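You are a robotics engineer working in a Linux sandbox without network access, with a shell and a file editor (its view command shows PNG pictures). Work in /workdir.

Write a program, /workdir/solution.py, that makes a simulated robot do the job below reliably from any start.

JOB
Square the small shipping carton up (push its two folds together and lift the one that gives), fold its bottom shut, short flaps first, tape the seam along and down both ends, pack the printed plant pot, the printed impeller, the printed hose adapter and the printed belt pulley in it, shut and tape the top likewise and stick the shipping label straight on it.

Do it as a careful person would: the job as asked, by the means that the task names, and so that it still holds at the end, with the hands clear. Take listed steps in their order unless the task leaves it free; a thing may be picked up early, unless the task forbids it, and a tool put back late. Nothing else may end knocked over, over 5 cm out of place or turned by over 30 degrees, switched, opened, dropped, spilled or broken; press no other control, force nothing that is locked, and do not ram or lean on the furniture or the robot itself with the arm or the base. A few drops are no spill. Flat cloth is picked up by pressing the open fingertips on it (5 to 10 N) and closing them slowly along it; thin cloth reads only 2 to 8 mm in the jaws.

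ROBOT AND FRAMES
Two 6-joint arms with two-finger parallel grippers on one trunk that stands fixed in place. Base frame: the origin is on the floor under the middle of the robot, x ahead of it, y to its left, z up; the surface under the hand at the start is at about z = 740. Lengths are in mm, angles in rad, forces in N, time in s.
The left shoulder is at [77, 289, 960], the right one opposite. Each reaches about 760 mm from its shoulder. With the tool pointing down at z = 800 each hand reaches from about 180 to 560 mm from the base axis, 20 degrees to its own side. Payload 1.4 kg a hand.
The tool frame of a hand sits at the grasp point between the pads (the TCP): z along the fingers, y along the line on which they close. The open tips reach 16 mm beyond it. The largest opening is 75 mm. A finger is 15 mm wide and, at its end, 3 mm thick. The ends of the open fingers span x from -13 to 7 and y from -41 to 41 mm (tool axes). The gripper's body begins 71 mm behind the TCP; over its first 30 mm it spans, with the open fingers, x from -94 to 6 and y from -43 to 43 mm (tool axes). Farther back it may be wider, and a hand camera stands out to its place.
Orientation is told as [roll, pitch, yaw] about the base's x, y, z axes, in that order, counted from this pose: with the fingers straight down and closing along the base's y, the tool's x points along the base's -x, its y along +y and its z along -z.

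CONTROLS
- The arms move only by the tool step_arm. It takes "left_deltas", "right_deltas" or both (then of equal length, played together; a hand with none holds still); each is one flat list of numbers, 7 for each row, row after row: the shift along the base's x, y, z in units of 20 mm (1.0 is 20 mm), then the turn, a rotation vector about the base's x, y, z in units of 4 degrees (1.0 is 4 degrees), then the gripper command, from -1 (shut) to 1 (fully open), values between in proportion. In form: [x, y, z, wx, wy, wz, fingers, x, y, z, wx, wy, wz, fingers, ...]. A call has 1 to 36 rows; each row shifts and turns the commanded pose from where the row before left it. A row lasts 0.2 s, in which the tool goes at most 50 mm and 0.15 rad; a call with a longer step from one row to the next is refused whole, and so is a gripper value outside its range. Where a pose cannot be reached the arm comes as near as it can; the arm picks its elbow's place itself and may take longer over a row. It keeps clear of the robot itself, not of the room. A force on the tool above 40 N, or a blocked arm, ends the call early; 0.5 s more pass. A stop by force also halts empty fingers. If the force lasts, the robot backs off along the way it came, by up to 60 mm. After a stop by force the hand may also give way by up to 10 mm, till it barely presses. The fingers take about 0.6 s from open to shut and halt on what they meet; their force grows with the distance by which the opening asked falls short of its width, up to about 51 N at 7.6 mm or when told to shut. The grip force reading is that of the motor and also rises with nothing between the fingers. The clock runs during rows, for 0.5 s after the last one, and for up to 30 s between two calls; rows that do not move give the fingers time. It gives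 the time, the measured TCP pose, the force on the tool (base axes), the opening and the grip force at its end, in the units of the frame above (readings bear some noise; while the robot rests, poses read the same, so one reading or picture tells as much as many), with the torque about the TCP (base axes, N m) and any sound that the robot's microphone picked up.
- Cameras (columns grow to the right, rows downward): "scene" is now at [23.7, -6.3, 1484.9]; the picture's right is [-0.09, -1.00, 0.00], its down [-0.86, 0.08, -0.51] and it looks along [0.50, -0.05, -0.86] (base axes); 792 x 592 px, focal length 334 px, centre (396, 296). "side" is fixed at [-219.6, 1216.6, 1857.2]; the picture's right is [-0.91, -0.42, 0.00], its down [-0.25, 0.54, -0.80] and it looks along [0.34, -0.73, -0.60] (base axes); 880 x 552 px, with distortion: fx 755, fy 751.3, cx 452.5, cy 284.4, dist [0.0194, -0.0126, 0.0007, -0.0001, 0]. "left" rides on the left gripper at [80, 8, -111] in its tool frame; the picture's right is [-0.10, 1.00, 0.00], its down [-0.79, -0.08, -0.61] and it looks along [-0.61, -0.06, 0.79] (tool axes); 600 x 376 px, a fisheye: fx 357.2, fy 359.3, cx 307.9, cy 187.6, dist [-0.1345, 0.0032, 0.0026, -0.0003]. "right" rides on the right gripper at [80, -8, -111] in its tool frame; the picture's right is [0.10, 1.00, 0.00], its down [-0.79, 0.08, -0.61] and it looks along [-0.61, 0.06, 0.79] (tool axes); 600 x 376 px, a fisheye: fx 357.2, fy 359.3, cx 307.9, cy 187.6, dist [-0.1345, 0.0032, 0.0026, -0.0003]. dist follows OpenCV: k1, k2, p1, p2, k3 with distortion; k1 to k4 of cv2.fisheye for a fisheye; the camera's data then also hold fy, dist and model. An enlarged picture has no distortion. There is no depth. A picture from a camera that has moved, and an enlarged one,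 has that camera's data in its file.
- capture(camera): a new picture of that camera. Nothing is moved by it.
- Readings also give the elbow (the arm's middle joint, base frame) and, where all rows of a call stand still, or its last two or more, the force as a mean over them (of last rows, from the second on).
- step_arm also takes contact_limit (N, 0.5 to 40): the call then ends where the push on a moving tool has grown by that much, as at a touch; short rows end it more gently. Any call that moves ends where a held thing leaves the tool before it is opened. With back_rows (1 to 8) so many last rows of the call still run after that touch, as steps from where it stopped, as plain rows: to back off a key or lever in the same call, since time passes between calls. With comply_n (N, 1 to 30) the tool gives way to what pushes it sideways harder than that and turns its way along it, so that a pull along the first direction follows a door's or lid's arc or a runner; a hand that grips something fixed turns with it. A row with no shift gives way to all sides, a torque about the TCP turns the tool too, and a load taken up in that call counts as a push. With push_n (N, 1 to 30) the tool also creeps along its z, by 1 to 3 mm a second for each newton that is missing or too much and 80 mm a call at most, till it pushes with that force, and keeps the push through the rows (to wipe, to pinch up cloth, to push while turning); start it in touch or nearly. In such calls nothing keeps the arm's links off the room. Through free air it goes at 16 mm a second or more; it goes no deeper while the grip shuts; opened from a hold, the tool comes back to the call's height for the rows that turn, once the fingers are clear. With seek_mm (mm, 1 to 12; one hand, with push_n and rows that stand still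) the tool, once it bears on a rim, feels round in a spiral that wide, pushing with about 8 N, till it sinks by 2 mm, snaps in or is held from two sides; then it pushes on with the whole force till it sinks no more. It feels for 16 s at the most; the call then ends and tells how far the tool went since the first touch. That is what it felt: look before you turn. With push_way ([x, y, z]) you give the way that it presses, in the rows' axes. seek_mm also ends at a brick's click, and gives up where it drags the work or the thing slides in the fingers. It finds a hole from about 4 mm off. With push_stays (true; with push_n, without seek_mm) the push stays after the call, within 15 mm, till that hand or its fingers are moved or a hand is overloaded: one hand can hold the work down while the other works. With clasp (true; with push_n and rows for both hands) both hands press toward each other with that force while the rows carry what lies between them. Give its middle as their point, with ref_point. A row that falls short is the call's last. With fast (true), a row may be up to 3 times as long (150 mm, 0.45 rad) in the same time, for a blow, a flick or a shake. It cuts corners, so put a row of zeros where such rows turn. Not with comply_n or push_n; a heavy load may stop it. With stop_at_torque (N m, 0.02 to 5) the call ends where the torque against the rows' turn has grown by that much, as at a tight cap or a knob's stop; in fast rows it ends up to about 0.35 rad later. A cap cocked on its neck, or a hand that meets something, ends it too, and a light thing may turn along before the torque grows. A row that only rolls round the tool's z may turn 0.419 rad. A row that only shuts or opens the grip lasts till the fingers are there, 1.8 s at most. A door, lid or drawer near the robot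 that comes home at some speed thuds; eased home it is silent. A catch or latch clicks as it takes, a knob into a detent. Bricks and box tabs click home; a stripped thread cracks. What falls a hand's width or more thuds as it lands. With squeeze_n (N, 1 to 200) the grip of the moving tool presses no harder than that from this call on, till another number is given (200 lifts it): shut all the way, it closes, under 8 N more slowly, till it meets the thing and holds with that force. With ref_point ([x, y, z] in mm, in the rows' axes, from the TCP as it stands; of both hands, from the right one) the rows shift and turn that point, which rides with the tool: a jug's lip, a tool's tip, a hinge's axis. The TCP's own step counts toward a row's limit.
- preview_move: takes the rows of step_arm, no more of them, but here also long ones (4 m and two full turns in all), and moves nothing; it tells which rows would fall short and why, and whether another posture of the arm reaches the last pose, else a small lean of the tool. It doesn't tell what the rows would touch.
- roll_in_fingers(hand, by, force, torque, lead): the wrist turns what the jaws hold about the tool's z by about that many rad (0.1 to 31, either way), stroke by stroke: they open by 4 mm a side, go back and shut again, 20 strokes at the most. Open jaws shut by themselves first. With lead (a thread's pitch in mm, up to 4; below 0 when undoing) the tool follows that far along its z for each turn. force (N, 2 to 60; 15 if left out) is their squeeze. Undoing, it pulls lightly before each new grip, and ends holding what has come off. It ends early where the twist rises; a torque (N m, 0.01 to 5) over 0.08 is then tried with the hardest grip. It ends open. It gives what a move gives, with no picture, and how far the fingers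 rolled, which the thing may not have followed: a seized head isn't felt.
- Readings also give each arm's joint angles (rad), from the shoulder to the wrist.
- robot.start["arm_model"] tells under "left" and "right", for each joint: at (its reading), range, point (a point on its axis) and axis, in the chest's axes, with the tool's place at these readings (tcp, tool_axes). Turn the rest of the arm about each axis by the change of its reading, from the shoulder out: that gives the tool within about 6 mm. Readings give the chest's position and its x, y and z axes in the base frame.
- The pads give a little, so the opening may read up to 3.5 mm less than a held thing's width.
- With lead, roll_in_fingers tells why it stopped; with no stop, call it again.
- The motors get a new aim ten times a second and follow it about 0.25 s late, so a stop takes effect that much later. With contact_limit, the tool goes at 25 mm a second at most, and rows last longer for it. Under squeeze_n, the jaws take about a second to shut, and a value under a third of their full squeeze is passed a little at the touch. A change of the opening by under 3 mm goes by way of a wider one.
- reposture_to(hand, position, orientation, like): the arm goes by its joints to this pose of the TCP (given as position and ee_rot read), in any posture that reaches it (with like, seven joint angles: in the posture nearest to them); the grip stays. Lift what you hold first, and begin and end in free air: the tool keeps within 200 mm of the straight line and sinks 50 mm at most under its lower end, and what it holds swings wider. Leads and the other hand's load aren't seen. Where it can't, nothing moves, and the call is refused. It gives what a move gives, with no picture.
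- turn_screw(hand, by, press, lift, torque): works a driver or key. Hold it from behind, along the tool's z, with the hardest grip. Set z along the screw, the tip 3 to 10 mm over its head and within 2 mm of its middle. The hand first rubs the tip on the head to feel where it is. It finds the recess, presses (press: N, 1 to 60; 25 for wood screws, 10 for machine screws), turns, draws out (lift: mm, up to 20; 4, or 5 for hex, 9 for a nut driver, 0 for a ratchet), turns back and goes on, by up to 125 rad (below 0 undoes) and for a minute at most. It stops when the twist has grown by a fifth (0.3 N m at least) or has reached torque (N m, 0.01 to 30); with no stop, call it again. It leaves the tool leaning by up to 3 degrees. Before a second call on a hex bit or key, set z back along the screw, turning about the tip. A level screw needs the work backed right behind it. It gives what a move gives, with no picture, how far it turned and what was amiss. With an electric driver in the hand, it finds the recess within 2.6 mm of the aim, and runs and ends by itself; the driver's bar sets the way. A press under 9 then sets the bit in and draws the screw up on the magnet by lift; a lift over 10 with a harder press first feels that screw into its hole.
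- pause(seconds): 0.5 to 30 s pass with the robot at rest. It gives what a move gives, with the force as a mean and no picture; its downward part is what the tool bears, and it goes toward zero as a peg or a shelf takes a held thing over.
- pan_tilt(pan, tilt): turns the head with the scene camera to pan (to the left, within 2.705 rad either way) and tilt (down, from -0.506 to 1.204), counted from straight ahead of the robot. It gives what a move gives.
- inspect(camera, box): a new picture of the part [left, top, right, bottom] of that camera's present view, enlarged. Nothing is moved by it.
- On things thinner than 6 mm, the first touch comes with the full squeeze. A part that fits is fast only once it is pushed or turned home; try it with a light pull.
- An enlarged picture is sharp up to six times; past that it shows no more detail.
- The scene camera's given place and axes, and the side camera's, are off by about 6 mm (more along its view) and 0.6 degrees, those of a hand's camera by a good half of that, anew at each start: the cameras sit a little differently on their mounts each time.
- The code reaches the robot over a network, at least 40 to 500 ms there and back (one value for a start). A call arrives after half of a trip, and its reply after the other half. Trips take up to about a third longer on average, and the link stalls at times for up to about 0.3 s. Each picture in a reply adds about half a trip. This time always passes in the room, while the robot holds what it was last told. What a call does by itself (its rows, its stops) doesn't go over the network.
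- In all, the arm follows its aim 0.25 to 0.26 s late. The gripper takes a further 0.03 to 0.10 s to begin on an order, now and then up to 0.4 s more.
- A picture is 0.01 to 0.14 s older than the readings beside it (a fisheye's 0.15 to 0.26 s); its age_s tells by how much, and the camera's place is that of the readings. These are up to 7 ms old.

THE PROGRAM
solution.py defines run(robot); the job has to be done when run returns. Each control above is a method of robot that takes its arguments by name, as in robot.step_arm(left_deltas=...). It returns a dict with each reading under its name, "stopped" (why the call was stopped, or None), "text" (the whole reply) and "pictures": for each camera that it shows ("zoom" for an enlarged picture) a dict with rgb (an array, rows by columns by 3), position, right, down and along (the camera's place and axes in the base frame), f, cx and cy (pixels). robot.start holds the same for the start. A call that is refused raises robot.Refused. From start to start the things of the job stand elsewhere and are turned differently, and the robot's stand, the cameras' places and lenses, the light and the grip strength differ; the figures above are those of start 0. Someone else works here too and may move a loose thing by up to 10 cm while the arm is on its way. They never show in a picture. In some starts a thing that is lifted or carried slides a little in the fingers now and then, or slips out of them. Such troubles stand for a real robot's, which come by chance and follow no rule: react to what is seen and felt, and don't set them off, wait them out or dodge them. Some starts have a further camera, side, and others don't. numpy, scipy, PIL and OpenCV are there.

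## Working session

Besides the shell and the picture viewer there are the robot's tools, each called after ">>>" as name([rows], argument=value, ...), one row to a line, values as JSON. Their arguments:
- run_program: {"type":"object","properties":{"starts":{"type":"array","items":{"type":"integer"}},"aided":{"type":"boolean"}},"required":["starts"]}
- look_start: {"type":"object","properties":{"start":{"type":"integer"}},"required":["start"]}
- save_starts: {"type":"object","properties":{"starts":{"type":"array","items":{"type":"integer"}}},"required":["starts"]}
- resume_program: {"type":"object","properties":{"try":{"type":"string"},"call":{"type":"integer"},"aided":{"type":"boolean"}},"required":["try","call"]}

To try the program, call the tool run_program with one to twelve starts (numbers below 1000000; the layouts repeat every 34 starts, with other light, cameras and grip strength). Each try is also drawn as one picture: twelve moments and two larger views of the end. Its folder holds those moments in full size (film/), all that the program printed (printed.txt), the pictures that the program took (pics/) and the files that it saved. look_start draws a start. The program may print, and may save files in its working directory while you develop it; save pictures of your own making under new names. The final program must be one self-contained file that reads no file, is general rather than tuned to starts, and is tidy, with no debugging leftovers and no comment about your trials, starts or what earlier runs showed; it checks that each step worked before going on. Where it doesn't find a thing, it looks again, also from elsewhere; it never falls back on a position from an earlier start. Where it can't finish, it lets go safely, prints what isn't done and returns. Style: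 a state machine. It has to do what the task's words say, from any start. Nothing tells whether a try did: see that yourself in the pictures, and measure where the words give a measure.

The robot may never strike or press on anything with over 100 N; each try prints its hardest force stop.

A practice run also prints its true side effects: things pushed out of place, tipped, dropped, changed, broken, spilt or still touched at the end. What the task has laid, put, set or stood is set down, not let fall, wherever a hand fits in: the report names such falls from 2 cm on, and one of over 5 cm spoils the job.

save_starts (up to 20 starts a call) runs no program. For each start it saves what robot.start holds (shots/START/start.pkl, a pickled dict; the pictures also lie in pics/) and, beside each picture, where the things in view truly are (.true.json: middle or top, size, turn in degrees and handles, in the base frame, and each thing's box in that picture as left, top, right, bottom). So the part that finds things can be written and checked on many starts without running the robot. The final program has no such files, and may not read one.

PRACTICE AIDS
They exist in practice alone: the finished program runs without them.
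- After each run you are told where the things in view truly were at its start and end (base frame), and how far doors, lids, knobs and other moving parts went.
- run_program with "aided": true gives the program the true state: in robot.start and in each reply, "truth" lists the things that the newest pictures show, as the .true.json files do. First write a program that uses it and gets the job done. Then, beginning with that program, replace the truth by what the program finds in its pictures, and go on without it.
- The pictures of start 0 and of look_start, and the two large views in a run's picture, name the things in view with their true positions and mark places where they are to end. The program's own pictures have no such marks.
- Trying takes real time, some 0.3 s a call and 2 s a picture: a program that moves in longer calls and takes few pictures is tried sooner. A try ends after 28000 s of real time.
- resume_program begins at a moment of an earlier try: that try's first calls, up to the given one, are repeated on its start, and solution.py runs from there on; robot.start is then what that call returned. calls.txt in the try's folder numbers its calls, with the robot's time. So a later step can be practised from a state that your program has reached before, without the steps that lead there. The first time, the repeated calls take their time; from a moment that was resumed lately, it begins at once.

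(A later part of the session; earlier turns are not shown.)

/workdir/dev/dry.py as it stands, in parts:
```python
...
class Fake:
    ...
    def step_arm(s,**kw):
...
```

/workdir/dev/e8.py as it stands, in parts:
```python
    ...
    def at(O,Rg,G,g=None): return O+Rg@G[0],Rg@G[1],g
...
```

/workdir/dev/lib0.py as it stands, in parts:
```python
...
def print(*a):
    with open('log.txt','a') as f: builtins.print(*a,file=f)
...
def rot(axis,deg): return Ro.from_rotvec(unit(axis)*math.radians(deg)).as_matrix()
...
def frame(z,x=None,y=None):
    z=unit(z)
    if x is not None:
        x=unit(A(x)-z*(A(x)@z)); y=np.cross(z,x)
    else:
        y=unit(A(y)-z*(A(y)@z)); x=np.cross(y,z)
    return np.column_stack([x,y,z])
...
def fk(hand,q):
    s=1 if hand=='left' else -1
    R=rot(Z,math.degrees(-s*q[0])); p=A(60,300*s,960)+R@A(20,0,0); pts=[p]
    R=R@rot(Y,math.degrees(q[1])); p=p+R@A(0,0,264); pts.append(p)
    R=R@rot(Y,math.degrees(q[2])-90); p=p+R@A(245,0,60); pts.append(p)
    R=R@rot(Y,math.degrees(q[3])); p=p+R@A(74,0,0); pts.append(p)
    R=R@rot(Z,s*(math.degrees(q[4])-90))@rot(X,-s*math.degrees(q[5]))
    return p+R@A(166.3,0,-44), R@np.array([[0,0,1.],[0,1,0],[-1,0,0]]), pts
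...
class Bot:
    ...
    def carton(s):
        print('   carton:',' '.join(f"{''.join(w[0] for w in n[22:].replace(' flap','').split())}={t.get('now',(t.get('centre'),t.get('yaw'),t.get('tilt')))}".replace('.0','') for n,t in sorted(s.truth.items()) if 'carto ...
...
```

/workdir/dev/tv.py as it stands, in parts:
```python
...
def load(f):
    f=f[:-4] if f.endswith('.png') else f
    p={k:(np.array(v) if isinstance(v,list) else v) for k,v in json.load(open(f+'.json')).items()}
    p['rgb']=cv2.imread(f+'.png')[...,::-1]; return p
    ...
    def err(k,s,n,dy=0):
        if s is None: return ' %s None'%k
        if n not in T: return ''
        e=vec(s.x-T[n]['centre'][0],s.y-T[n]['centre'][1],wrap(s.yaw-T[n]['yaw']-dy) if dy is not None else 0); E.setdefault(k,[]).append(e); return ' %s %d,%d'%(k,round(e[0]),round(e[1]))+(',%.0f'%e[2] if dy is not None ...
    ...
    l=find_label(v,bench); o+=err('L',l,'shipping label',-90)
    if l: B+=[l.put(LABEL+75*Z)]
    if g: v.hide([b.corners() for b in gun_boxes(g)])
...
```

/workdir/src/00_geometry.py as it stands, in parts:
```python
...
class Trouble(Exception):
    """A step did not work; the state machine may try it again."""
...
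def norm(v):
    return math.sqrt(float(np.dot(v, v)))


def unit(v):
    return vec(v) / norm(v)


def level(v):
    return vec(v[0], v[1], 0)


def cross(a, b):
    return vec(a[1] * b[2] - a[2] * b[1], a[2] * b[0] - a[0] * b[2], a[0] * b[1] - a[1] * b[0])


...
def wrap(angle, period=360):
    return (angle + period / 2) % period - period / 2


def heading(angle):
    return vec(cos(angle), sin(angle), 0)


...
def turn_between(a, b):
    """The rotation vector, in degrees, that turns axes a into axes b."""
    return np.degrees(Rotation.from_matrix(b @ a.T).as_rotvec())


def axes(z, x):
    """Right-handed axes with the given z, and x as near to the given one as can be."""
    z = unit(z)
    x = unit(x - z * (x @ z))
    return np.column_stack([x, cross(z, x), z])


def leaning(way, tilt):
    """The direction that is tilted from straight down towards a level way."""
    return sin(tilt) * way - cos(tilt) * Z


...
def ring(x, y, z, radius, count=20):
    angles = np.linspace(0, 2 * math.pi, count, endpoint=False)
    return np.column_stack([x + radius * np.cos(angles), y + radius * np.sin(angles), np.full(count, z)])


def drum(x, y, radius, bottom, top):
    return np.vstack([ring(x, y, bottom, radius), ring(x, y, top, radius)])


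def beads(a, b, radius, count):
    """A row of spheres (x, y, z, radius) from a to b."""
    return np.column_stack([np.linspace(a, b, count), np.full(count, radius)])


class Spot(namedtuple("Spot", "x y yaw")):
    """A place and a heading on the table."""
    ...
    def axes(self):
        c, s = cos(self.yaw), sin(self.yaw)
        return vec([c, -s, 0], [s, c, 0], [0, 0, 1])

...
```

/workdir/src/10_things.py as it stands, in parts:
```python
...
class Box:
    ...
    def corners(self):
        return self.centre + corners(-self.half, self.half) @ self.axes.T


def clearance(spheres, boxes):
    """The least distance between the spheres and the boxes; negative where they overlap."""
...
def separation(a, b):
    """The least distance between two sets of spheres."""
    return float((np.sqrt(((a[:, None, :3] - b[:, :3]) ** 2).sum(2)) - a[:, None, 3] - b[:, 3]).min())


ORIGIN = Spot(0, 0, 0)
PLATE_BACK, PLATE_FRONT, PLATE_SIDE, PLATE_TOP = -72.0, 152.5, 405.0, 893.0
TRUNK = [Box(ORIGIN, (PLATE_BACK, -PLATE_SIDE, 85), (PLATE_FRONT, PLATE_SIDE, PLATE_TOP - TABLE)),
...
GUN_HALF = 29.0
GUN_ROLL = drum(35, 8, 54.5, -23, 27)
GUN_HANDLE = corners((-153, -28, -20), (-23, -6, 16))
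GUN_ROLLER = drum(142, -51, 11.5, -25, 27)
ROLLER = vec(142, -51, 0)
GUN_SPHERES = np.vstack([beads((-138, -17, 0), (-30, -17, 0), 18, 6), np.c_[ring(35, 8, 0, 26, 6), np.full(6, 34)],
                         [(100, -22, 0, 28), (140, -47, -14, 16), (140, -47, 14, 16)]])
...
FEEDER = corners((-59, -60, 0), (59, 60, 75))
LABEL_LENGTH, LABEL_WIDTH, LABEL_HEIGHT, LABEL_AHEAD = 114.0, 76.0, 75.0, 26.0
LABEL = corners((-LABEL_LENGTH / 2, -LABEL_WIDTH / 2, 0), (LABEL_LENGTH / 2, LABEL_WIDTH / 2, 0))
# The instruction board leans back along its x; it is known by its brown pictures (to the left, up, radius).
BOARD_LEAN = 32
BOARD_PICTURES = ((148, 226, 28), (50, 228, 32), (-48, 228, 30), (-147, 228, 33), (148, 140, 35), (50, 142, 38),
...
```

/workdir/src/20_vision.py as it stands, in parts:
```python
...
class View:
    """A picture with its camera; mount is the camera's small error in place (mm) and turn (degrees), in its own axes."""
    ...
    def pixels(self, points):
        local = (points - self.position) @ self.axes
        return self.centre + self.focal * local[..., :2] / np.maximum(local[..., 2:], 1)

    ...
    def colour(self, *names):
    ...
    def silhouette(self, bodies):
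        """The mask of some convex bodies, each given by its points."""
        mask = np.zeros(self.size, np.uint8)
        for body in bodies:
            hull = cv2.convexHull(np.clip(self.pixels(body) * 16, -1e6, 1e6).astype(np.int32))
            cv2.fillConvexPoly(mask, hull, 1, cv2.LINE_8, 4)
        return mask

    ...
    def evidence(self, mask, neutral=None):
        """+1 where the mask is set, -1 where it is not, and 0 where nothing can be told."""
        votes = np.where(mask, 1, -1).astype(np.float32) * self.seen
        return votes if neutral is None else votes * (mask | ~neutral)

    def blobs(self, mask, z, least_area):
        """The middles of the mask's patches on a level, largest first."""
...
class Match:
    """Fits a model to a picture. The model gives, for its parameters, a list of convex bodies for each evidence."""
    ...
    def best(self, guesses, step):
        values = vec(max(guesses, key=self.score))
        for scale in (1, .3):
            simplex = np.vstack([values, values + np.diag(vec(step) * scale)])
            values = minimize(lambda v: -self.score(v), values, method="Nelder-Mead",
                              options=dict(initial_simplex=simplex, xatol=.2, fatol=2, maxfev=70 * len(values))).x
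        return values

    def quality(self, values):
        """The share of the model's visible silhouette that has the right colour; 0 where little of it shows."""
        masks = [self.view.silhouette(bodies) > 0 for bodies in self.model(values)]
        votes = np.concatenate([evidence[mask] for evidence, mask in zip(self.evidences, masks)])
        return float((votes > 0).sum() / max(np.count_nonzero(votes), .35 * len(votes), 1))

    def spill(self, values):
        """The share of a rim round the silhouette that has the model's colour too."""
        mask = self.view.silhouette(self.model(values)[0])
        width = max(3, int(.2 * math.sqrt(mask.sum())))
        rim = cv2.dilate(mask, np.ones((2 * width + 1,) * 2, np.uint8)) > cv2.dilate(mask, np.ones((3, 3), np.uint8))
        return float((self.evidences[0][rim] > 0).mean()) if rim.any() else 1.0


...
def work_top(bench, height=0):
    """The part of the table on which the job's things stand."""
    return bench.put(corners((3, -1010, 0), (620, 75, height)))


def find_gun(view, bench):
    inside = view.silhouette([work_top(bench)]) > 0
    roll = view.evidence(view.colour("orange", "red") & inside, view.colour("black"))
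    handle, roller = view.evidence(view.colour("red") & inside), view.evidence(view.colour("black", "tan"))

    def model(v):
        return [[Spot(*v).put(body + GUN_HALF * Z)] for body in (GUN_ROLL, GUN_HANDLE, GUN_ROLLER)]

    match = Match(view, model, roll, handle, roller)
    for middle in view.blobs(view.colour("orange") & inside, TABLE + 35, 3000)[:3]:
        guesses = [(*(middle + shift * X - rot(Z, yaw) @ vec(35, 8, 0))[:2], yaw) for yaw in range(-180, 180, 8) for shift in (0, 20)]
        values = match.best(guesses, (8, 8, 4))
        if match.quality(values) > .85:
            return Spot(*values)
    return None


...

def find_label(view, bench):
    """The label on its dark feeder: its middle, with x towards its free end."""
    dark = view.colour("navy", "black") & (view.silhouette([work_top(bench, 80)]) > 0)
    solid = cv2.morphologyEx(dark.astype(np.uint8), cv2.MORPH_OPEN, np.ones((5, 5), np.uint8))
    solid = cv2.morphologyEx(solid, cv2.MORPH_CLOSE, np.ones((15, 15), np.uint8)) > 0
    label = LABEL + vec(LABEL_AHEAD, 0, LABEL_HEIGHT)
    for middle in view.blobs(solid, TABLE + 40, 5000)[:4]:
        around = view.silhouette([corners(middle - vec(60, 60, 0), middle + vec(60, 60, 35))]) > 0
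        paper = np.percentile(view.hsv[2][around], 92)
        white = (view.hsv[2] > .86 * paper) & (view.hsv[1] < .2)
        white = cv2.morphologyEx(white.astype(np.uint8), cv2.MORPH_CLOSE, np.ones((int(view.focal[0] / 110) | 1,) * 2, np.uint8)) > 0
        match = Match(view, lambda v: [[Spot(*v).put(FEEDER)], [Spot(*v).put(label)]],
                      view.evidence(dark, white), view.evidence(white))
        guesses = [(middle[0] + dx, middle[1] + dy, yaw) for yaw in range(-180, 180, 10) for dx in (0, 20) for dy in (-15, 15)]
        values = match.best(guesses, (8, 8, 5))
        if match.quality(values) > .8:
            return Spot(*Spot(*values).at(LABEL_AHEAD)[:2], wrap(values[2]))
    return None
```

View /workdir/view/a.png

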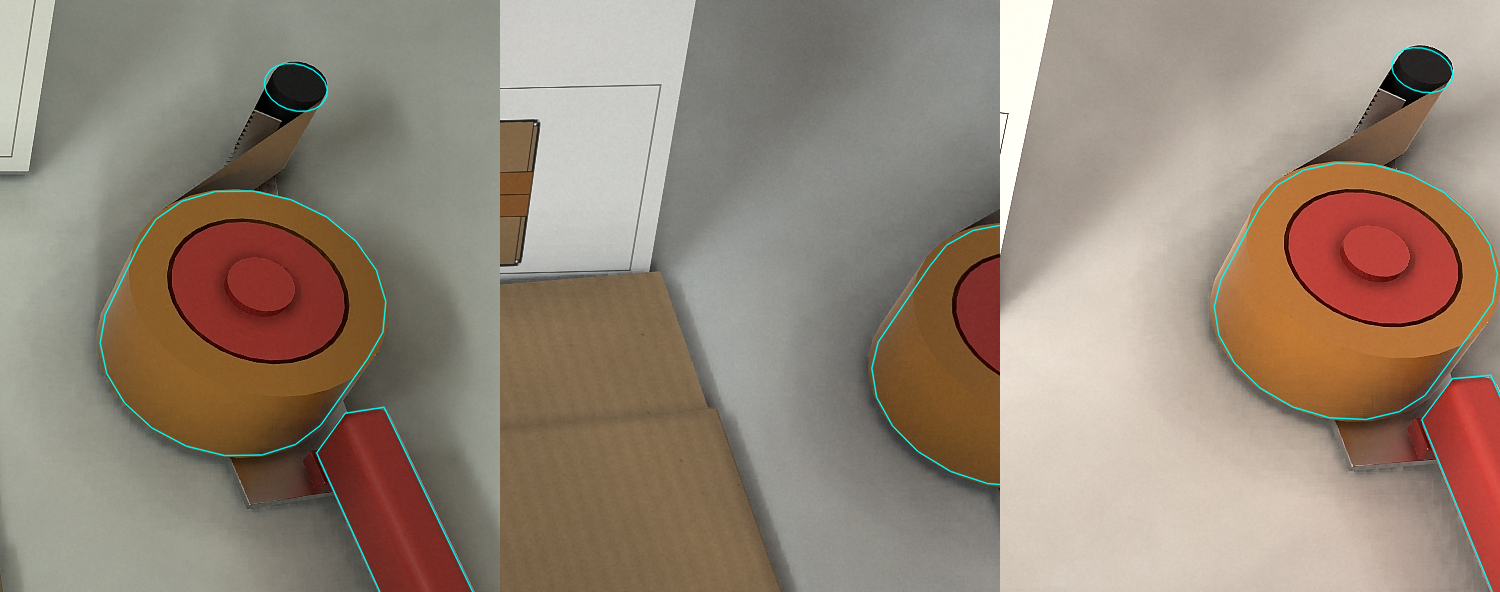

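```bash
cd /workdir; python3 - <<'E'
s=open('src/10_things.py').read()
s=s.replace('drum(35, 8, 54.5, -23, 27)','drum(33, 11, 51, -23, 26)').replace('corners((-153, -28, -20), (-23, -6, 16))','corners((-149, -26, -16), (-25, -8, 13))').replace('drum(142, -51, 11.5, -25, 27)','drum(140, -49, 11, -24, 24)').replace('BOARD_LEAN = 32','BOARD_LEAN = 25').replace('ring(35, 8, 0, 26, 6)','ring(33, 11, 0, 24, 6)')
open('src/10_things.py','w').write(s)
s=open('src/20_vision.py').read()
s=s.replace('vec(35, 8, 0)','vec(33, 11, 0)').replace('match.quality(values) > .85','match.quality(values) > .75').replace('match.quality(values) > .8:','match.quality(values) > .6:')
open('src/20_vision.py','w').write(s)
E
python3 dev/tv.py
```

```text
start0   bench 244 389 0.1 F -1,0,-0 L None r -3,-2 p 1,2 y -1,3 g -3,5 B 618 -37 5 t1
start1   bench 195 438 -0.0 F -1,-2,1 L -3,-1,4 r -2,-2 p 0,-1 y -3,6 g -3,5 B 631 -12 2 t1
start7   bench 623 136 -45.0 G None F 0,2,1 L -438,-713,33 r -201,-580 p -7,-1 y None g -6,7 B 592 -434 -42 t1
start10  bench 292 439 0.2 F -2,-3,0 L -4,-1,0 r -4,-1 p 0,0 y -3,5 g -3,2 B 725 50 0 t1
start13  bench 293 339 -0.0 F -2,-2,1 L -6,0,-4 r -16,-1 p 1,0 y -2,2 g -6,5 B 718 -97 0 t1
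start19  bench 247 440 -0.1 F -4,-1,0 L None r -6,-6 p -1,1 y -3,2 g -4,3 B 671 -43 1 t1
start2   bench 244 440 0.0 F -1,-3,0 L None r -5,-7 p 0,1 y -3,2 g -4,3 B 625 119 0 t1
start20  bench 246 390 -0.0 F -3,3,1 L None r -2,0 p 0,0 y -1,1 g -3,4 B 681 -61 1 t1
start22  bench 343 440 -0.0 F 0,-1,1 L -4,-3,-0 r -5,-5 p 3,0 y -1,2 g -3,-2 B 777 -15 2 t1
start25  bench 243 339 0.2 G -4,1,-0 F -2,1,0 L -3,-1,2 r -4,-4 p -1,1 y -3,2 g -3,1 B 589 -104 3 t1
start28  bench 244 390 0.0 G -4,2,-1 F -1,-3,0 L -3,-4,1 r -1,-2 p 1,2 y -3,3 g -5,3 B 592 -30 -4 t1
start5   bench 343 339 0.0 F -2,-1,-0 L -5,-2,-0 r -7,-3 p 3,3 y -4,5 g -5,2 B 759 -86 -1 t1
start6   bench 196 437 0.0 G -5,3,0 F -1,-4,0 L None r -6,-3 p 2,-1 y -4,3 g -2,4 B 558 -16 -9 t1
start9   bench 196 389 0.1 G -3,2,-0 F -2,-1,0 L -3,-1,-2 r -1,-2 p 0,3 y -4,3 g -2,2 B 632 -62 1 t1
F [-1.6 -1.3  0.3] [1.  1.8 0.5]
r [-4.4 -2.6  0. ] [ 50.7 148.7   0. ]
p [0.4 0.6 0. ] [2.3 1.2 0. ]
y [-2.8  2.9  0. ] [1.2 1.3 0. ]
g [-3.2  3.   0. ] [1.4 2.1 0. ]
L [-4.  -1.3  0.1] [136.3 223.4  10.5]
G [-4.   1.9 -0.2] [0.9 0.7 0.3]
```

```bash
cd /workdir; python3 - <<'E'
s=open('src/10_things.py').read()
s=s.replace('-72.0, 152.5, 405.0, 893.0','-72.6, 153.7, 408.2, 893.0')
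open('src/10_things.py','w').write(s)
s=open('src/20_vision.py').read()
i=s.index('def find_label')
s=s[:i]+'''def find_label(view, bench):
    """The label on its dark feeder: its middle, with x towards its free end."""
    dark = view.colour("navy", "black") & (view.silhouette([work_top(bench, 80)]) > 0) & (view.seen > 0)
    speck = np.ones((int(view.focal[0] / 220) | 1,) * 2, np.uint8)
    dark = cv2.morphologyEx(dark.astype(np.uint8), cv2.MORPH_OPEN, speck)
    patches = cv2.findContours(cv2.morphologyEx(dark, cv2.MORPH_CLOSE, speck, iterations=3), cv2.RETR_EXTERNAL, cv2.CHAIN_APPROX_SIMPLE)[0]
    paper = cv2.morphologyEx((view.hsv[2] > .8).astype(np.uint8), cv2.MORPH_CLOSE, speck, iterations=3) > 0
    label = LABEL + vec(LABEL_AHEAD, 0, LABEL_HEIGHT)
    for hull in sorted(map(cv2.convexHull, patches), key=cv2.contourArea, reverse=True)[:4]:
        feeder = cv2.fillConvexPoly(np.zeros(view.size, np.uint8), hull, 1) > 0
        match = Match(view, lambda v: [[Spot(*v).put(FEEDER)], [Spot(*v).put(label)]], view.evidence(feeder), view.evidence(paper))
        for middle in view.blobs(feeder, TABLE + 40, 12000):
            values = match.best([(*middle[:2], yaw) for yaw in range(-180, 180, 8)], (8, 8, 5))
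            if match.quality(values) > .85 and match.spill(values) < .1:
                return Spot(*Spot(*values).at(LABEL_AHEAD)[:2], wrap(values[2]))
    return None


'''
open('src/20_vision.py','w').write(s)
s=open('dev/tv.py').read()
s=s.replace("    if l: B+=","    o+=err('Z',find_label(View(load(d+'/03_left'),m,v.white),bench),'shipping label',-90)\n    if l: B+=")
open('dev/tv.py','w').write(s)
E
python3 dev/tv.py
```

```text
start0   bench 245 391 0.1 F 0,0,-0 L -3,-1,-0 Z -3,0,0 r -1,-1 p 1,4 y -2,3 g -1,3 B 623 -38 4 t1
start1   bench 196 440 0.1 F 0,0,-1 L None Z -2,0,1 r -1,0 p 3,5 y -1,2 g -1,4 B 635 -10 1 t1
start7   bench 626 138 -45.0 G None F 2,-2,1 L -1,2,1 Z None r -201,-583 p 3,-3 y None g -5,5 B 598 -439 -42 t1
start10  bench 295 443 0.1 F -1,-1,0 L 0,1,1 Z 0,1,0 r -2,1 p 4,3 y -1,2 g -2,1 B 731 51 1 t1
start13  bench 295 341 -0.0 F 0,-2,1 L None Z -2,-1,0 r -8,-1 p 4,2 y 0,-1 g -3,3 B 723 -97 0 t1
start19  bench 248 441 0.0 F -2,-2,-0 L -1,1,2 Z -2,0,1 r -3,-4 p 3,1 y 0,1 g -2,3 B 677 -43 1 t1
start2   bench 246 441 0.0 F 1,-1,0 L 0,0,-1 Z -1,0,1 r -2,-3 p 3,2 y -1,0 g -2,1 B 630 118 0 t1
start20  bench 247 391 0.1 F -1,1,1 L -1,0,-0 Z -1,0,-1 r -2,-2 p 0,4 y -1,1 g 0,0 B 686 -62 1 t1
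start22  bench 344 441 0.2 F 2,0,1 L None Z None r -2,-4 p 6,2 y -2,1 g 1,-3 B 786 -16 2 t1
start25  bench 243 341 0.2 G -1,-1,-0 F 0,-2,0 L -1,0,1 Z -1,0,0 r 0,-3 p 3,3 y -1,-1 g -3,2 B 594 -106 3 t1
start28  bench 244 391 0.1 G -2,1,-0 F 0,-1,0 L 0,-1,-1 Z 0,-1,-0 r 0,1 p 3,4 y -1,0 g -2,1 B 597 -29 -5 t1
start5   bench 346 341 0.0 F 1,-2,0 L -1,0,-0 Z -1,0,-0 r -3,-2 p 6,4 y 0,1 g -2,1 B 766 -87 -1 t1
start6   bench 197 441 0.0 G -2,1,0 F 1,-3,1 L -2,-1,-2 Z -2,-1,-1 r -4,-6 p 4,4 y -1,-1 g 1,3 B 563 -15 -9 t1
start9   bench 196 391 0.1 G 0,0,-0 F 1,-1,0 L 0,1,-2 Z -1,1,-1 r -1,0 p 3,6 y -2,1 g 0,0 B 637 -63 1 t1
F [ 0.2 -1.3  0.3] [0.9 1.  0.5]
L [-0.8  0.2 -0.4] [0.8 0.9 1.2]
Z [-1.4 -0.3  0.1] [0.8 0.5 0.6]
r [-2.3 -1.8  0. ] [ 51.2 149.8   0. ]
p [3.1 3.5 0. ] [1.5 2.1 0. ]
y [-0.8  1.   0. ] [0.8 1.2 0. ]
g [-1.6  1.5  0. ] [1.6 2.  0. ]
G [-1.   0.1 -0.1] [0.8 0.9 0.1]
```

```bash
cd /workdir; cat > src/30_arms.py <<'E'
# ---------------------------------------------------------------- the arms

LOWEST = vec(-2.583, -1.536, .035, -1.536, .035, -2.059)
HIGHEST = vec(3.019, 2.059, 3.054, 1.536, 3.107, 2.059)
STIFFNESS = vec(80, 80, 80, 10, 10, 10)                     # N m per rad
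UPPER_ARM, FOREARM, FOREARM_BEND = 264.0, math.hypot(245, 60), math.atan2(60, 245)
DOWN = np.diag([-1.0, 1.0, -1.0])
REST = np.radians([0, -50, 100, 30, 90, 0])
TIP = 16.0
SHUT, WIDE = 0.0, 75.0


class Aim(namedtuple("Aim", "position axes loads opening", defaults=((), None))):
    """Where the tool is to be, the (force, point) pairs that it is to exert there, and how far its fingers open."""

    @property
    def tip(self):
        return self.position + TIP * self.axes[:, 2]

    def shifted(self, shift):
        return Aim(self.position + shift, self.axes, tuple((force, at + shift) for force, at in self.loads), self.opening)

    def back(self, distance):
        return self.free().shifted(-distance * self.axes[:, 2])

    def free(self):
        return self._replace(loads=())

    def pushing(self, force, at=None):
        return self._replace(loads=self.loads + ((force, self.tip if at is None else at),))

    def opened(self, opening):
        return self._replace(opening=opening)


def fingertip(point, tool, opening=None):
    return Aim(point - TIP * tool[:, 2], tool, (), opening)


# What a hand carries, in the tool's frame: spheres round it, its weight and where that acts.
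Burden = namedtuple("Burden", "spheres weight centre")


def joints(hand, aim):
    """The joint angles for an aim, and how far it lies inside the arm's reach, roughly in mm."""
    side, x, z = SIDE[hand], aim.axes[:, 0], aim.axes[:, 2]
    wrist = aim.position - 166.3 * z - 44 * x - (60, 300 * side, 960)
    swing = math.atan2(wrist[1], wrist[0])
    out = vec(math.cos(swing), math.sin(swing), 0)
    yaw = math.asin(max(-1.0, min(1.0, z[1] * out[0] - z[0] * out[1])))
    pitch = (math.atan2(-z[2], z @ out) + math.pi / 2) % (2 * math.pi) - math.pi / 2
    ahead, up = wrist @ out - 20 - 74 * math.cos(pitch), wrist[2] + 74 * math.sin(pitch)
    span = math.hypot(ahead, up)
    bend = math.acos(max(-1.0, min(1.0, (span ** 2 - UPPER_ARM ** 2 - FOREARM ** 2) / (2 * UPPER_ARM * FOREARM))))
    shoulder = math.atan2(ahead, up) - math.atan2(FOREARM * math.sin(bend), UPPER_ARM + FOREARM * math.cos(bend))
    elbow = bend + FOREARM_BEND
    under = -math.sin(pitch) * out - math.cos(pitch) * Z
    roll = math.atan2(x @ cross(z, under), x @ under)
    q = vec(-side * swing, shoulder, elbow, pitch - shoulder - elbow + math.pi / 2, math.pi / 2 + side * yaw, -side * roll)
    return q, min(200 * min((q - LOWEST).min(), (HIGHEST - q).min()), UPPER_ARM + FOREARM - span)


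def links(hand, q):
    """The tool's pose at joint angles, with a point on each joint's axis, those axes, and the forearm's start."""
    side = SIDE[hand]
    out = vec(math.cos(q[0]), -side * math.sin(q[0]), 0)
    left = vec(-out[1], out[0], 0)
    fore, pitch = q[1] + q[2] - math.pi / 2, q[1] + q[2] + q[3] - math.pi / 2
    base = vec(60, 300 * side, 960)
    shoulder = base + 20 * out
    elbow = shoulder + UPPER_ARM * (math.sin(q[1]) * out + math.cos(q[1]) * Z)
    forward, over = math.cos(fore) * out - math.sin(fore) * Z, math.sin(fore) * out + math.cos(fore) * Z
    knuckle = elbow + 245 * forward + 60 * over
    straight, up = math.cos(pitch) * out - math.sin(pitch) * Z, math.sin(pitch) * out + math.cos(pitch) * Z
    wrist = knuckle + 74 * straight
    yaw, roll = side * (q[4] - math.pi / 2), -side * q[5]
    z = math.cos(yaw) * straight + math.sin(yaw) * left
    y = math.cos(yaw) * left - math.sin(yaw) * straight
    x, y = math.sin(roll) * y - math.cos(roll) * up, math.cos(roll) * y + math.sin(roll) * up
    tool = Aim(wrist + 166.3 * z + 44 * x, np.column_stack([x, y, z]))
    points, turns = vec(base, shoulder, elbow, knuckle, wrist, wrist), vec(-side * Z, left, left, left, side * up, -side * z)
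    return tool, points, turns, elbow + 50 * forward + 60 * over


def hand_spheres(opening):
    fingers = [(x, side * (opening / 2 + y), z, r) for side in (1, -1) for x, y, z, r in
               ((-3, 0, 8, 8), (-12, 2, -12, 13), (-8, 8, -45, 15), (-40, 8, -42, 15), (-72, 8, -62, 16))]
    return np.vstack([beads((-44, 0, -166), (-44, 0, -105), 32, 3), beads((10, 0, -110), (62, 0, -112), 10, 4), [(80, 0, -113, 22)],
                      [(x, y, -86, 23) for x in (-75, -44, -12) for y in (-24, 24)], fingers])


def arm_spheres(hand, q, opening=SHUT, burden=None):
    """Spheres round an arm, from the shoulder out, its hand and what that carries."""
    tool, (_, shoulder, elbow, knuckle, wrist, _), turns, forearm = links(hand, q)
    share = np.arange(6)[:, None] / 5
    centres = np.vstack([shoulder + share[1:] * (elbow - shoulder), forearm + share * (knuckle - forearm),
                         (knuckle + wrist) / 2, wrist, wrist + 50 * SIDE[hand] * turns[4]])
    held = HAND_SPHERES[round(opening / 5)]
    held = held.copy() if burden is None else np.vstack([held, burden.spheres])
    held[:, :3] = tool.position + held[:, :3] @ tool.axes.T
    return np.vstack([np.column_stack([centres, ARM_RADII]), held])


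ARM_RADII = vec([36, 36, 36, 40, 42] + [38] * 6 + [42, 40, 36])
HAND_SPHERES = [hand_spheres(opening) for opening in range(0, 80, 5)]


def command_for(hand, aim, burden=None):
    """The pose to command so that the soft joints, giving way to the loads, bring the tool to the aim."""
    loads = aim.loads + (((burden.weight * Z, aim.position + aim.axes @ burden.centre),) if burden else ())
    if not loads:
        return aim
    q = joints(hand, aim)[0]
    nominal, points, turns, _ = links(hand, q)
    torques = sum((np.cross(at - points, force) * turns).sum(1) for force, at in loads) / 1000
    bent = links(hand, q + torques / STIFFNESS)[0]
    return Aim(aim.position + bent.position - nominal.position, bent.axes)


def find_route(start, goal, room, wanted=28):
    """Joint angles that lead from start to goal, by two growing trees; room(q) is the clearance there."""
    ends = [(q, room(q) - 3) for q in (start, goal)]

    def is_free(a, b):
        count = math.ceil(np.abs(b - a).max() / .045) + 1
        for share in sorted(np.linspace(0, 1, count), key=lambda s: abs(s - .5)):
            q = a + share * (b - a)
            if room(q) < min(wanted, *(spare + 60 * np.abs(q - end).max() for end, spare in ends)):
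                return False
        return True

    if is_free(start, goal):
        return [goal]
    random = np.random.default_rng(1)
    trees = [[[start]], [[goal]]]
    for attempt in range(1500):
        grown, other = trees[attempt % 2], trees[1 - attempt % 2]
        target = start + random.random() * (goal - start) + random.normal(size=6) * .6 * min(1.5, .4 + attempt / 100) - vec(0, .3, 0, 0, 0, 0)
        target = np.clip(target, LOWEST + vec(1.2, .4, .5, .1, .3, .05), HIGHEST - vec(1.6, .3, .4, .1, .3, .05))
        branch = min(grown, key=lambda path: norm(path[-1] - target))
        target = branch[-1] + (target - branch[-1]) * min(1, .7 / norm(target - branch[-1]))
        if not is_free(branch[-1], target):
            continue
        grown.append(branch + [target])
        meeting = min(other, key=lambda path: norm(path[-1] - target))
        if is_free(target, meeting[-1]):
            path = (grown[-1] + meeting[::-1])[::1 if attempt % 2 == 0 else -1]
            short = [start]
            while len(path) > 1:
                path = path[next(i for i in range(len(path) - 1, 0, -1) if i == 1 or is_free(path[0], path[i])):]
                short.append(path[0])
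            return short[1:]
    return None


class Arms:
    """Moves the two arms and keeps track of what they were last told."""

    def __init__(self, robot):
        self.robot = robot
        self.reading = robot.start
        self.burden = dict.fromkeys(HANDS)
        self.opening = {hand: self.width(hand) for hand in HANDS}
        self.aim = {hand: self.pose(hand) for hand in HANDS}
        self.command = dict(self.aim)
        self.sounds = []

    def pose(self, hand):
        return Aim(vec(self.reading[hand + "_position"]), Rotation.from_euler("xyz", self.reading[hand + "_ee_rot"]).as_matrix() @ DOWN)

    def width(self, hand):
        return float(self.reading[hand + "_gripper_width"])

    def spheres(self, hand):
        return arm_spheres(hand, joints(hand, self.pose(hand))[0], max(0, min(WIDE, self.width(hand))), self.burden[hand])

    def note(self, reply):
        self.reading = reply
        self.sounds += [line for line in reply["text"].splitlines() if line.startswith("heard")]

    def pause(self, seconds):
        self.note(self.robot.pause(seconds=seconds))

    def move(self, speed=25, turn=7, **ways):
        """Plays aims (one or a list for each hand) together, at so many mm and degrees a row at the most."""
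        ways = {hand: way if isinstance(way, list) else [way] for hand, way in ways.items()}
        rows = {hand: [] for hand in ways}
        for aims in zip(*ways.values()):
            deltas = {}
            for hand, aim in zip(ways, aims):
                before, after = self.command[hand], command_for(hand, aim, self.burden[hand])
                deltas[hand] = (after.position - before.position, turn_between(before.axes, after.axes))
                self.aim[hand], self.command[hand] = aim, after
                self.opening[hand] = self.opening[hand] if aim.opening is None else aim.opening
            count = max(1, *(math.ceil(max(norm(shift) / speed, norm(angle) / turn)) for shift, angle in deltas.values()))
            for hand, (shift, angle) in deltas.items():
                rows[hand] += [[*shift / count / 20, *angle / count / 4, self.opening[hand] / WIDE * 2 - 1]] * count
        for first in range(0, len(next(iter(rows.values()))), 36):
            try:
                self.note(self.robot.step_arm(**{hand + "_deltas": [float(v) for row in rows[hand][first:first + 36] for v in row]
                                                 for hand in ways}))
                fault = self.reading["stopped"] or ("out of reach" in self.reading["text"] and "a pose was out of reach")
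            except self.robot.Refused as refusal:
                fault = str(refusal)
            if fault:
                for hand in ways:
                    self.aim[hand] = self.command[hand] = self.pose(hand)
                raise Trouble(f"the move ended early: {fault}")

    def fingers(self, hand, opening):
        """Opens or shuts the fingers and gives their width."""
        self.move(**{hand: self.aim[hand].opened(opening)})
        return self.width(hand)

    def settle(self, hand):
        """Takes out what the tool, in free air, has come to rest off its aim."""
        aim = self.aim[hand]
        error = aim.position - self.pose(hand).position
        if norm(error) > 2:
            self.move(**{hand: aim.shifted(.8 * error)})

    def travel(self, obstacles, speed=36, **goals):
        """Brings hands to their aims through free air, round the obstacles and each other."""
        here = {hand: joints(hand, self.pose(hand))[0] for hand in HANDS}
        ways = {}
        for hand, goal in goals.items():
            q, spare = joints(hand, goal)
            if spare < 0:
                raise Trouble(f"the {hand} hand cannot reach {goal.position.round()}")
            other = OTHER[hand]
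            beside = arm_spheres(other, here[other], self.opening[other], self.burden[other])

            def room(angles):
                spheres = arm_spheres(hand, angles, WIDE if goal.opening else self.opening[hand], self.burden[hand])
                wrist = spheres[12]
                return min(clearance(spheres, obstacles + TRUNK), separation(spheres, beside) - 20,
                           math.hypot(wrist[0] - 60, wrist[1] - 300 * SIDE[hand]) - 70 if wrist[0] > 0 else -1)

            route = find_route(np.clip(here[hand], LOWEST, HIGHEST), q, room)
            if route is None:
                raise Trouble(f"no way found for the {hand} arm")
            ways[hand], here[hand] = self.spread(hand, [here[hand]] + route, speed), q
        if len(ways) == 2:
            count = max(map(len, ways.values()))
            both = {hand: way + way[-1:] * (count - len(way)) for hand, way in ways.items()}
            shapes = [[arm_spheres(hand, q, WIDE, self.burden[hand]) for q in both[hand]] for hand in HANDS]
            turns = [both] if min(map(separation, *shapes)) > 50 else [{hand: way} for hand, way in ways.items()]
        else:
            turns = [ways]
        for together in turns:
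            self.move(48, 8.4, **{hand: [links(hand, q)[0].opened(goals[hand].opening) for q in way[:-1]] + [goals[hand]]
                                  for hand, way in together.items()})

    @staticmethod
    def spread(hand, route, speed):
        """One set of joint angles a row along a route, slower at its corners and ends."""
        rows = []
        for a, b in zip(route, route[1:]):
            poses = [links(hand, q)[0] for q in np.linspace(a, b, 9)]
            count = 8 * max(max(norm(p.position - o.position) / speed, norm(turn_between(o.axes, p.axes)) / (speed / 4.7))
                            for o, p in zip(poses, poses[1:]))
            pace = np.r_[.5, np.ones(max(0, math.ceil(count - 1))), .5]
            rows += [a + share * (b - a) for share in np.cumsum(pace) / pace.sum()]
        return rows


def rest_aim(hand):
    return links(hand, REST)[0]


E
cat > dev/lib.py <<'E'
import sys,glob,json,time,os,pickle
exec(compile(''.join(open(f).read() for f in sorted(glob.glob('/workdir/src/*.py'))),'src','exec'))
np.set_printoptions(precision=1,suppress=True,linewidth=170,legacy='1.25') if np.__version__>='2' else np.set_printoptions(precision=1,suppress=True,linewidth=170)
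def load(f):
    f=f[:-4] if f.endswith('.png') else f
    p={k:(np.array(v) if isinstance(v,list) else v) for k,v in json.load(open(f+'.json')).items()}
    p['rgb']=cv2.imread(f+'.png')[...,::-1]; return p
def draw(v,bodies,im=None):
    im=np.clip(v.rgb[...,::-1]*1.3,0,255).astype(np.uint8).copy() if im is None else im
    for b in bodies: cv2.polylines(im,[cv2.convexHull((v.pixels(b)*16).astype(np.int32))],True,(255,255,0),1,cv2.LINE_AA,4)
    return im
E
cat > dev/t2.py <<'E'
exec(open('/workdir/dev/lib.py').read())
sys.path.insert(0,'dev'); import lib0
r=np.random.default_rng(0); w=0
for i in range(200):
    h=HANDS[i%2]; q=vec(0,.5,1.5,0,1.57,0)+r.uniform(-.7,.7,6); a=links(h,q)[0]; p,R,_=lib0.fk(h,q)
    F=r.normal(size=3)*5; c=command_for(h,a.pushing(F)); c0=lib0.loads(h,p,R,(F,a.tip))
    w=max(w,abs(a.position-p).max(),abs(a.axes-R).max(),abs(joints(h,a)[0]-q).max(),abs(c.position-c0[0]).max())
print(w,rest_aim('right')); t=time.time()
for i in range(1000): clearance(arm_spheres('left',q),TRUNK*4)
print(time.time()-t, clearance(arm_spheres('left',REST),TRUNK)); print(arm_spheres('right',REST)[[4,10,12]])
E
python3 dev/t2.py
```

```text
0.0007798636311235896 Aim(position=array([ 271.2, -300. , 1331.5]), axes=array([[ 0.2,  0. ,  1. ],
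       [ 0. ,  1. ,  0. ],
       [-1. ,  0. ,  0.2]]), loads=(), opening=None)
0.14867782592773438 64.93918579144929
[[-122.2 -300.  1129.7   42. ]
 [  26.9 -300.  1333.1   38. ]
 [  99.8 -300.  1346.    40. ]]
```

```bash
cd /workdir; sed -i 's/REST = np.radians(\[0, -50, 100, 30, 90, 0\])/REST = np.radians([0, -30, 100, 35, 90, 0])/' src/30_arms.py; cat > src/40_poses.py <<'E'
# ---------------------------------------------------------------- the poses of each manoeuvre

UPSIDE_DOWN, UPRIGHT = 181.0, 108.0       # the height of the shut upper face when the carton stands on its flaps, or on its bottom
SQUARE_ON, ASLANT = 90.0, 135.0           # the seam's heading for two-handed work, and for taping


def outward(hand, point):
    """The level direction from a shoulder to a point."""
    return unit(level(point - (60, 300 * SIDE[hand], 0)))


def from_above(hand, point, tilt, roll=0, opening=None):
    """The fingertips at a point, with the tool leaning away from its shoulder."""
    way = outward(hand, point)
    return fingertip(point, axes(leaning(way, tilt), -way) @ rot(Z, roll), opening)


def drag_aim(hand, flat, height):
    point = flat.at(70 if hand == "left" else -190, 0, height)
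    return from_above(hand, point, float(np.clip((norm(level(point - (60, 300 * SIDE[hand], 0))) - 330) / 6, 5, 45)), 0, SHUT)


def pin_aim(flat, across, height):
    """The left fingertips, which slip in between the near flaps and hold the lower one down."""
    return fingertip(flat.at(-20, across, height), axes(.5 * flat.across - .15 * flat.along - .85 * Z, flat.along), SHUT)


def fold_aim(flat, angle, radius=None, height=3):
    """The right fingertips on the fold that gives, with the end wall raised to an angle."""
    radius = 150 - min(20, angle / 2) if radius is None else radius
    lean = .3 + .25 * float(np.clip((angle - 60) / 40, 0, 1))
    tool = axes(.1 * flat.across + lean * flat.along - (1.02 - .4 * lean) * Z, -flat.across)
    return fingertip(flat.at(-112 - radius * cos(angle), -25, height + radius * sin(angle)), tool, SHUT)


# A quarter turn about the seam's direction, near side up: the middle of the walls' height before and after, the
# reach of the near and the far end from that middle, and where the fingertips go (away from the robot, up).
Quarter = namedtuple("Quarter", "before after outline axle")
STAND_UP = Quarter(FLANK, TUBE, ((-TUBE, -FLANK), (TUBE, FLANK)), (-10, 15))
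LAY_DOWN = Quarter(TUBE, FLANK, ((-FLANK, -TUBE), (FLANK, WALL / 2 + 4)), (-12, 5))
SET_UPRIGHT = Quarter(FLANK, WALL / 2 + 3, ((-TUBE, -FLANK), (WALL / 2 + 4, FLANK)), (-28, 15))


def quarter_height(quarter, share):
    """How high the carton's middle is while it just touches the table."""
    (_, low), (far, _) = quarter.outline
    return far * sin(90 * share) - low * cos(90 * share)


def clasp_aim(hand, carton, quarter, share, lift=0, gap=0, force=0):
    """Both open fingertips on an end wall, part of the way through a quarter turn."""
    inward, turn = -SIDE[hand] * carton.along, rot(carton.along, 90 * share)
    slant = 62 - 12 * share ** 2
    tool = turn @ axes(cos(slant) * leaning(carton.across, 65) + sin(slant) * inward, inward)
    point = carton.at(SIDE[hand] * (END + gap), 0, quarter_height(quarter, share) + lift) \
        + turn @ (quarter.axle[0] * carton.across + quarter.axle[1] * Z)
    return fingertip(point, tool, 60).pushing(force * inward)


def carry_aim(hand, carton, lift=0, gap=0, force=0):
    """The shut fingertips high on an end wall, to turn the carton about the vertical."""
    inward = -SIDE[hand] * carton.along
    point = carton.at(SIDE[hand] * (END + gap), 0, UPSIDE_DOWN - 30 + lift)
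    way = .45 * inward + (.0 if hand == "left" else .55) * outward(hand, point)
    return fingertip(point, axes(way - Z, inward), SHUT).pushing(force * inward)


def short_flap_aim(hand, carton, top, angle, gap=0, force=0, radius=50):
    out = SIDE[hand] * carton.along
    up_the_flap, off_the_flap = cos(angle) * Z - sin(angle) * out, cos(angle) * out + sin(angle) * Z
    point = carton.at(SIDE[hand] * 108.5, 0, top - 8) + radius * up_the_flap + (6 + gap) * off_the_flap
    tilt = float(np.interp(angle, (0, 75, 115, 165), (50, 25, 25, 8)))
    return fingertip(point, axes(leaning(-out, tilt), out), SHUT).pushing(-force * off_the_flap)


def pinch_aim(carton, top, angle=0, lift=0, down=0, opening=None):
    """The left fingers round the end of the far long flap, which is folded in by an angle."""
    t, n = carton.along, carton.across
    up_the_flap = cos(angle) * Z - sin(angle) * n
    tool = axes(-sin(62) * t - cos(62) * up_the_flap, cos(62) * t - sin(62) * up_the_flap)
    aim = Aim(carton.at(80, 74.5, top - 4 + lift) + 50 * up_the_flap, tool, (), opening)
    return aim.pushing(-down * Z, carton.at(30))


def near_flap_aim(carton, top, angle, gap=0, force=0):
    n = carton.across
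    up_the_flap, off_the_flap = cos(angle) * Z + sin(angle) * n, sin(angle) * Z - cos(angle) * n
    point = carton.at(-25, -74.5, top - 4) + 58 * up_the_flap + (4 + gap) * off_the_flap
    return fingertip(point, axes(leaning(n, 55 - angle / 3), -n), SHUT).pushing(-force * off_the_flap)


def straddle_aim(carton, height, force=0, opening=None, along=70, across=0):
    """The left fingertips, one on each long flap."""
    return fingertip(carton.at(along, across, height), axes(leaning(-carton.along, 27), -Z), opening).pushing(-force * Z)


def steady_aim(carton, top, force=0):
    """The left fingertips on the far edge of the top, clear of the tape gun at the left end."""
    way = heading(carton.yaw - 215)
    return fingertip(carton.at(50, 58, top), axes(leaning(way, 55), -way) @ rot(Z, -20), SHUT).pushing(-force * Z)


# A grip on the tape gun's handle: the tool's pose in the gun's frame. The gun is fetched by the plain one and
# works by the reversed one, with the hand's camera towards the roll.
PLAIN_GRIP = Aim(vec(-80, -17, -4), DOWN)
REVERSED_GRIP = Aim(vec(-42, -17, -4), axes(leaning(X, 10), X))


def gun_grip_aim(gun, grip, lift=0, opening=None):
    return Aim(gun.put(grip.position + (GUN_HALF + lift) * Z), gun.axes @ grip.axes, (), opening)


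def gun_burden(grip):
    spheres = np.column_stack([(GUN_SPHERES[:, :3] - grip.position) @ grip.axes, GUN_SPHERES[:, 3]])
    return Burden(spheres, 5.5, (vec(25, -5, -3) - grip.position) @ grip.axes)


def roller_aim(carton, grip, along, height, pitch, force=np.zeros(3), across=0):
    """The hand's pose that puts the roller's axis square across the seam; at pitch 0 the gun points straight down."""
    t = carton.along
    x, y = leaning(-t, pitch), -leaning(t, 90 - pitch)
    gun = np.column_stack([x, y, cross(x, y)])
    point = carton.at(along, across, height)
    return Aim(point + gun @ (grip.position - ROLLER), gun @ grip.axes).pushing(force, point)


E
cat > dev/maps.py <<'E'
exec(open('/workdir/dev/lib.py').read())
B=gun_burden(REVERSED_GRIP)
def ev(poses):
    m=c=z=999; wm=wc=None
    for i,(h,a,*b) in enumerate(poses):
        b=b[0] if b else None
        q,s=joints(h,a); s=min(s,joints(h,command_for(h,a,b))[1]+5)
        if s<m: m,wm=s,i
        S=arm_spheres(h,q,a.opening or 0,b); k=clearance(S,TRUNK)
        c=min(c,k)
    return m,c,wm
def show(name,f,yaw,xs=range(340,541,20),ys=(-120,-80,-40,0,40,80,120)):
    print(name,'   (margin/trunk#worst)  x=',list(xs))
    for y in ys: print('%4d'%y,' '.join('%3d/%3d#%-2d'%ev(f(Spot(x,y,yaw))) for x in xs))
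sq=lambda c:[('left',pin_aim(c,-145,0)),('left',pin_aim(c,-145,90)),('left',pin_aim(c,-117,5).pushing(-10*Z))]+[('right',fold_aim(c,a)) for a in (0,30,60,90,110,135)]
cl=lambda Q:lambda c:[(h,clasp_aim(h,c,Q,s,l,g,F)) for s,l,g,F in ((0,0,25,0),(0,0,0,5),(.25,20,0,5),(.5,20,0,5),(.75,20,0,5),(1,20,0,5),(1,0,30,0)) for h in HANDS]
sf=lambda top:lambda c:[(h,short_flap_aim(h,c,top,a,g)) for a,g in ((0,40),(0,0),(45,0),(75,0),(110,0),(165,0)) for h in HANDS]
lf=lambda top:lambda c:[('left',pinch_aim(c,top).back(80)),('left',pinch_aim(c,top)),('left',pinch_aim(c,top,40,down=5)),('left',pinch_aim(c,top,76,down=5)),('left',pinch_aim(c,top,45).back(80))]+[('right',near_flap_aim(c,top,a,g,F)) for a,g,F in ((0,50,0),(0,0,7),(45,0,7),(90,0,11))]+[('left',straddle_aim(c,top+75,along=130)),('left',straddle_aim(c,top,20))]
def tp(top):
    return lambda c:[('right',roller_aim(c,REVERSED_GRIP,s,top+h,l,F*1.),B) for s,h,l,F in ((-150,-48,-15,0*Z),(-124,-48,-15,6.5*c.along),(-134,20,-15,0*Z),(-103,7,-15,-6.5*Z),(30,7,0,-6.5*Z),(98,7,15,-6.5*Z),(135,20,50,0*Z),(124,-14,60,-6.5*c.along),(124,-55,60,-6.5*c.along),(150,-20,50,0*Z),(160,60,30,0*Z))]+[('left',steady_aim(c,top,10)),('left',steady_aim(c,top).back(120))]
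ca=lambda c:[(h,carry_aim(h,c,l,g,F)) for l,g,F in ((60,30,0),(0,25,0),(10,0,4)) for h in HANDS]
if __name__=='__main__':
    xs=range(360,521,30)
    show('square',sq,90,xs,(-80,0,80))
    for n,Q in (('stand',STAND_UP),('lay',LAY_DOWN),('upright',SET_UPRIGHT)): show(n,cl(Q),90,xs,(-60,0))
    for top in (181,108):
        show('short %d'%top,sf(top),90,xs,(-60,0)); show('pinch90',lambda c:lf(top)(c)[:2],90,xs,(-60,0,60)); show('long',lf(top),135,xs,(-120,-60,0)); show('tape',tp(top),135,xs,(-120,-60,0))
    show('carry',ca,135,xs,(-120,-60,0)); show('carry',ca,90,xs,(-60,0))
E
python3 dev/maps.py
```

```text
square    (margin/trunk#worst)  x= [360, 390, 420, 450, 480, 510]
 -80 120/-49#1  118/-31#1  113/-12#1  106/ 17#1   97/ 46#5   69/ 61#5 
   0 159/-49#3  163/-31#5  151/-12#8  123/ 17#8   96/ 46#8   68/ 63#8 
  80 111/-49#0  115/-31#0  116/-12#8   91/ 17#8   65/ 45#8   39/ 60#8 
stand    (margin/trunk#worst)  x= [360, 390, 420, 450, 480, 510]
 -60 -28/ 47#2    0/ 64#2    8/ 63#13 -12/ 57#13 -44/ 49#13 -94/ 36#13
   0  -3/ 48#2   22/ 65#2   42/ 65#12  21/ 60#12  -6/ 54#12 -73/ 37#12
lay    (margin/trunk#worst)  x= [360, 390, 420, 450, 480, 510]
 -60   3/ 48#2   24/ 64#8   29/ 60#8   18/ 55#13  -8/ 48#13 -67/ 33#13
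   0  31/ 51#2   54/ 66#3   74/ 62#2   53/ 58#12  28/ 52#12  -9/ 43#12
upright    (margin/trunk#worst)  x= [360, 390, 420, 450, 480, 510]
 -60 -47/ 29#2  -17/ 59#2    9/ 58#2   12/ 53#13 -18/ 45#13 -74/ 31#13
   0 -21/ 30#2    7/ 60#3   32/ 61#2   48/ 56#12  19/ 49#12 -31/ 37#12
short 181    (margin/trunk#worst)  x= [360, 390, 420, 450, 480, 510]
 -60  47/ 75#1   44/ 72#1   38/ 68#1   28/ 63#10   4/ 54#10 -19/ 47#10
   0  96/ 79#0   90/ 76#0   76/ 73#6   52/ 70#6   28/ 65#6    3/ 56#6 
pinch90    (margin/trunk#worst)  x= [360, 390, 420, 450, 480, 510]
 -60  99/ 80#0   82/ 77#0   56/ 74#0   29/ 69#0    1/ 58#0  -26/ 49#0 
   0  73/ 80#0   60/ 77#0   43/ 73#0   16/ 67#0  -34/ 54#0  -35/ 50#0 
  60   6/ 78#0   -4/ 74#0  -22/ 69#0  -62/ 59#0  -76/ 53#0  -70/ 50#0 
long    (margin/trunk#worst)  x= [360, 390, 420, 450, 480, 510]
-120  91/ 24#3   90/ 30#3   76/ 40#10  59/ 55#10  40/ 70#10  21/ 65#10
 -60  62/ 24#3   61/ 30#3   63/ 39#3   67/ 51#3   71/ 67#8   47/ 72#8 
   0  33/ 24#3   33/ 28#3   37/ 37#3   43/ 47#3   47/ 61#8   24/ 66#8 
tape    (margin/trunk#worst)  x= [360, 390, 420, 450, 480, 510]
-120  73/-10#1   77/ 19#1   80/ 45#1   76/ 65#2   51/ 73#2   26/ 68#2 
 -60  78/ -8#7   95/ 18#7  108/ 45#1   86/ 65#2   61/ 74#2   35/ 69#2 
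   0  81/  1#7   96/ 24#7  104/ 44#12  88/ 63#2   63/ 74#2   37/ 70#2 
short 108    (margin/trunk#worst)  x= [360, 390, 420, 450, 480, 510]
 -60  70/ 72#1   73/ 69#1   71/ 66#10  47/ 61#10  23/ 55#10  -1/ 40#10
   0 132/ 76#0  129/ 73#10 104/ 71#10  79/ 67#10  53/ 63#10  27/ 56#10
pinch90    (margin/trunk#worst)  x= [360, 390, 420, 450, 480, 510]
 -60  99/ 77#0   98/ 75#0   88/ 71#0   59/ 67#0   30/ 62#0    0/ 50#0 
   0  91/ 78#0   91/ 76#0   77/ 72#0   49/ 68#0   20/ 61#0   -8/ 47#0 
  60  56/ 77#0   50/ 74#0   36/ 70#0   15/ 64#0  -25/ 53#0  -45/ 46#0 
long    (margin/trunk#worst)  x= [360, 390, 420, 450, 480, 510]
-120  39/-43#3   39/-31#3   42/ -9#3   48/ 15#3   56/ 41#3   47/ 63#10
 -60  -4/-43#3   -2/-34#3    3/-14#3   11/ 10#3   21/ 35#3   32/ 62#3 
   0 -57/-44#3  -49/-35#3  -38/-21#3  -26/  3#3  -12/ 29#3    2/ 55#3 
tape    (margin/trunk#worst)  x= [360, 390, 420, 450, 480, 510]
-120  59/-30#8   51/-23#8   46/ -8#8   44/  7#8   45/ 17#8   44/ 19#8 
 -60  78/-30#7   80/-23#8   76/ -8#8   74/  7#8   75/ 17#8   67/ 19#2 
   0  81/-30#7   96/-23#7  107/ -8#8  105/  7#8   96/ 17#2   69/ 19#2 
carry    (margin/trunk#worst)  x= [360, 390, 420, 450, 480, 510]
-120 -162/ 36#4  -178/ 51#4  -192/ 71#4  -205/ 63#4  -216/ 53#0  -206/ 47#4 
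 -60 -184/ 36#4  -201/ 51#4  -216/ 70#0  -203/ 63#4  -192/ 52#4  -183/ 46#4 
   0 -216/ 36#0  -198/ 51#4  -184/ 69#4  -172/ 60#4  -162/ 52#4  -154/ 46#4 
carry    (margin/trunk#worst)  x= [360, 390, 420, 450, 480, 510]
 -60   7/ 82#4   14/ 80#4   21/ 78#4   26/ 76#4   31/ 72#4   32/ 67#0 
   0  46/ 82#4   50/ 81#4   54/ 79#4   57/ 77#4   55/ 73#0   35/ 69#0 
```

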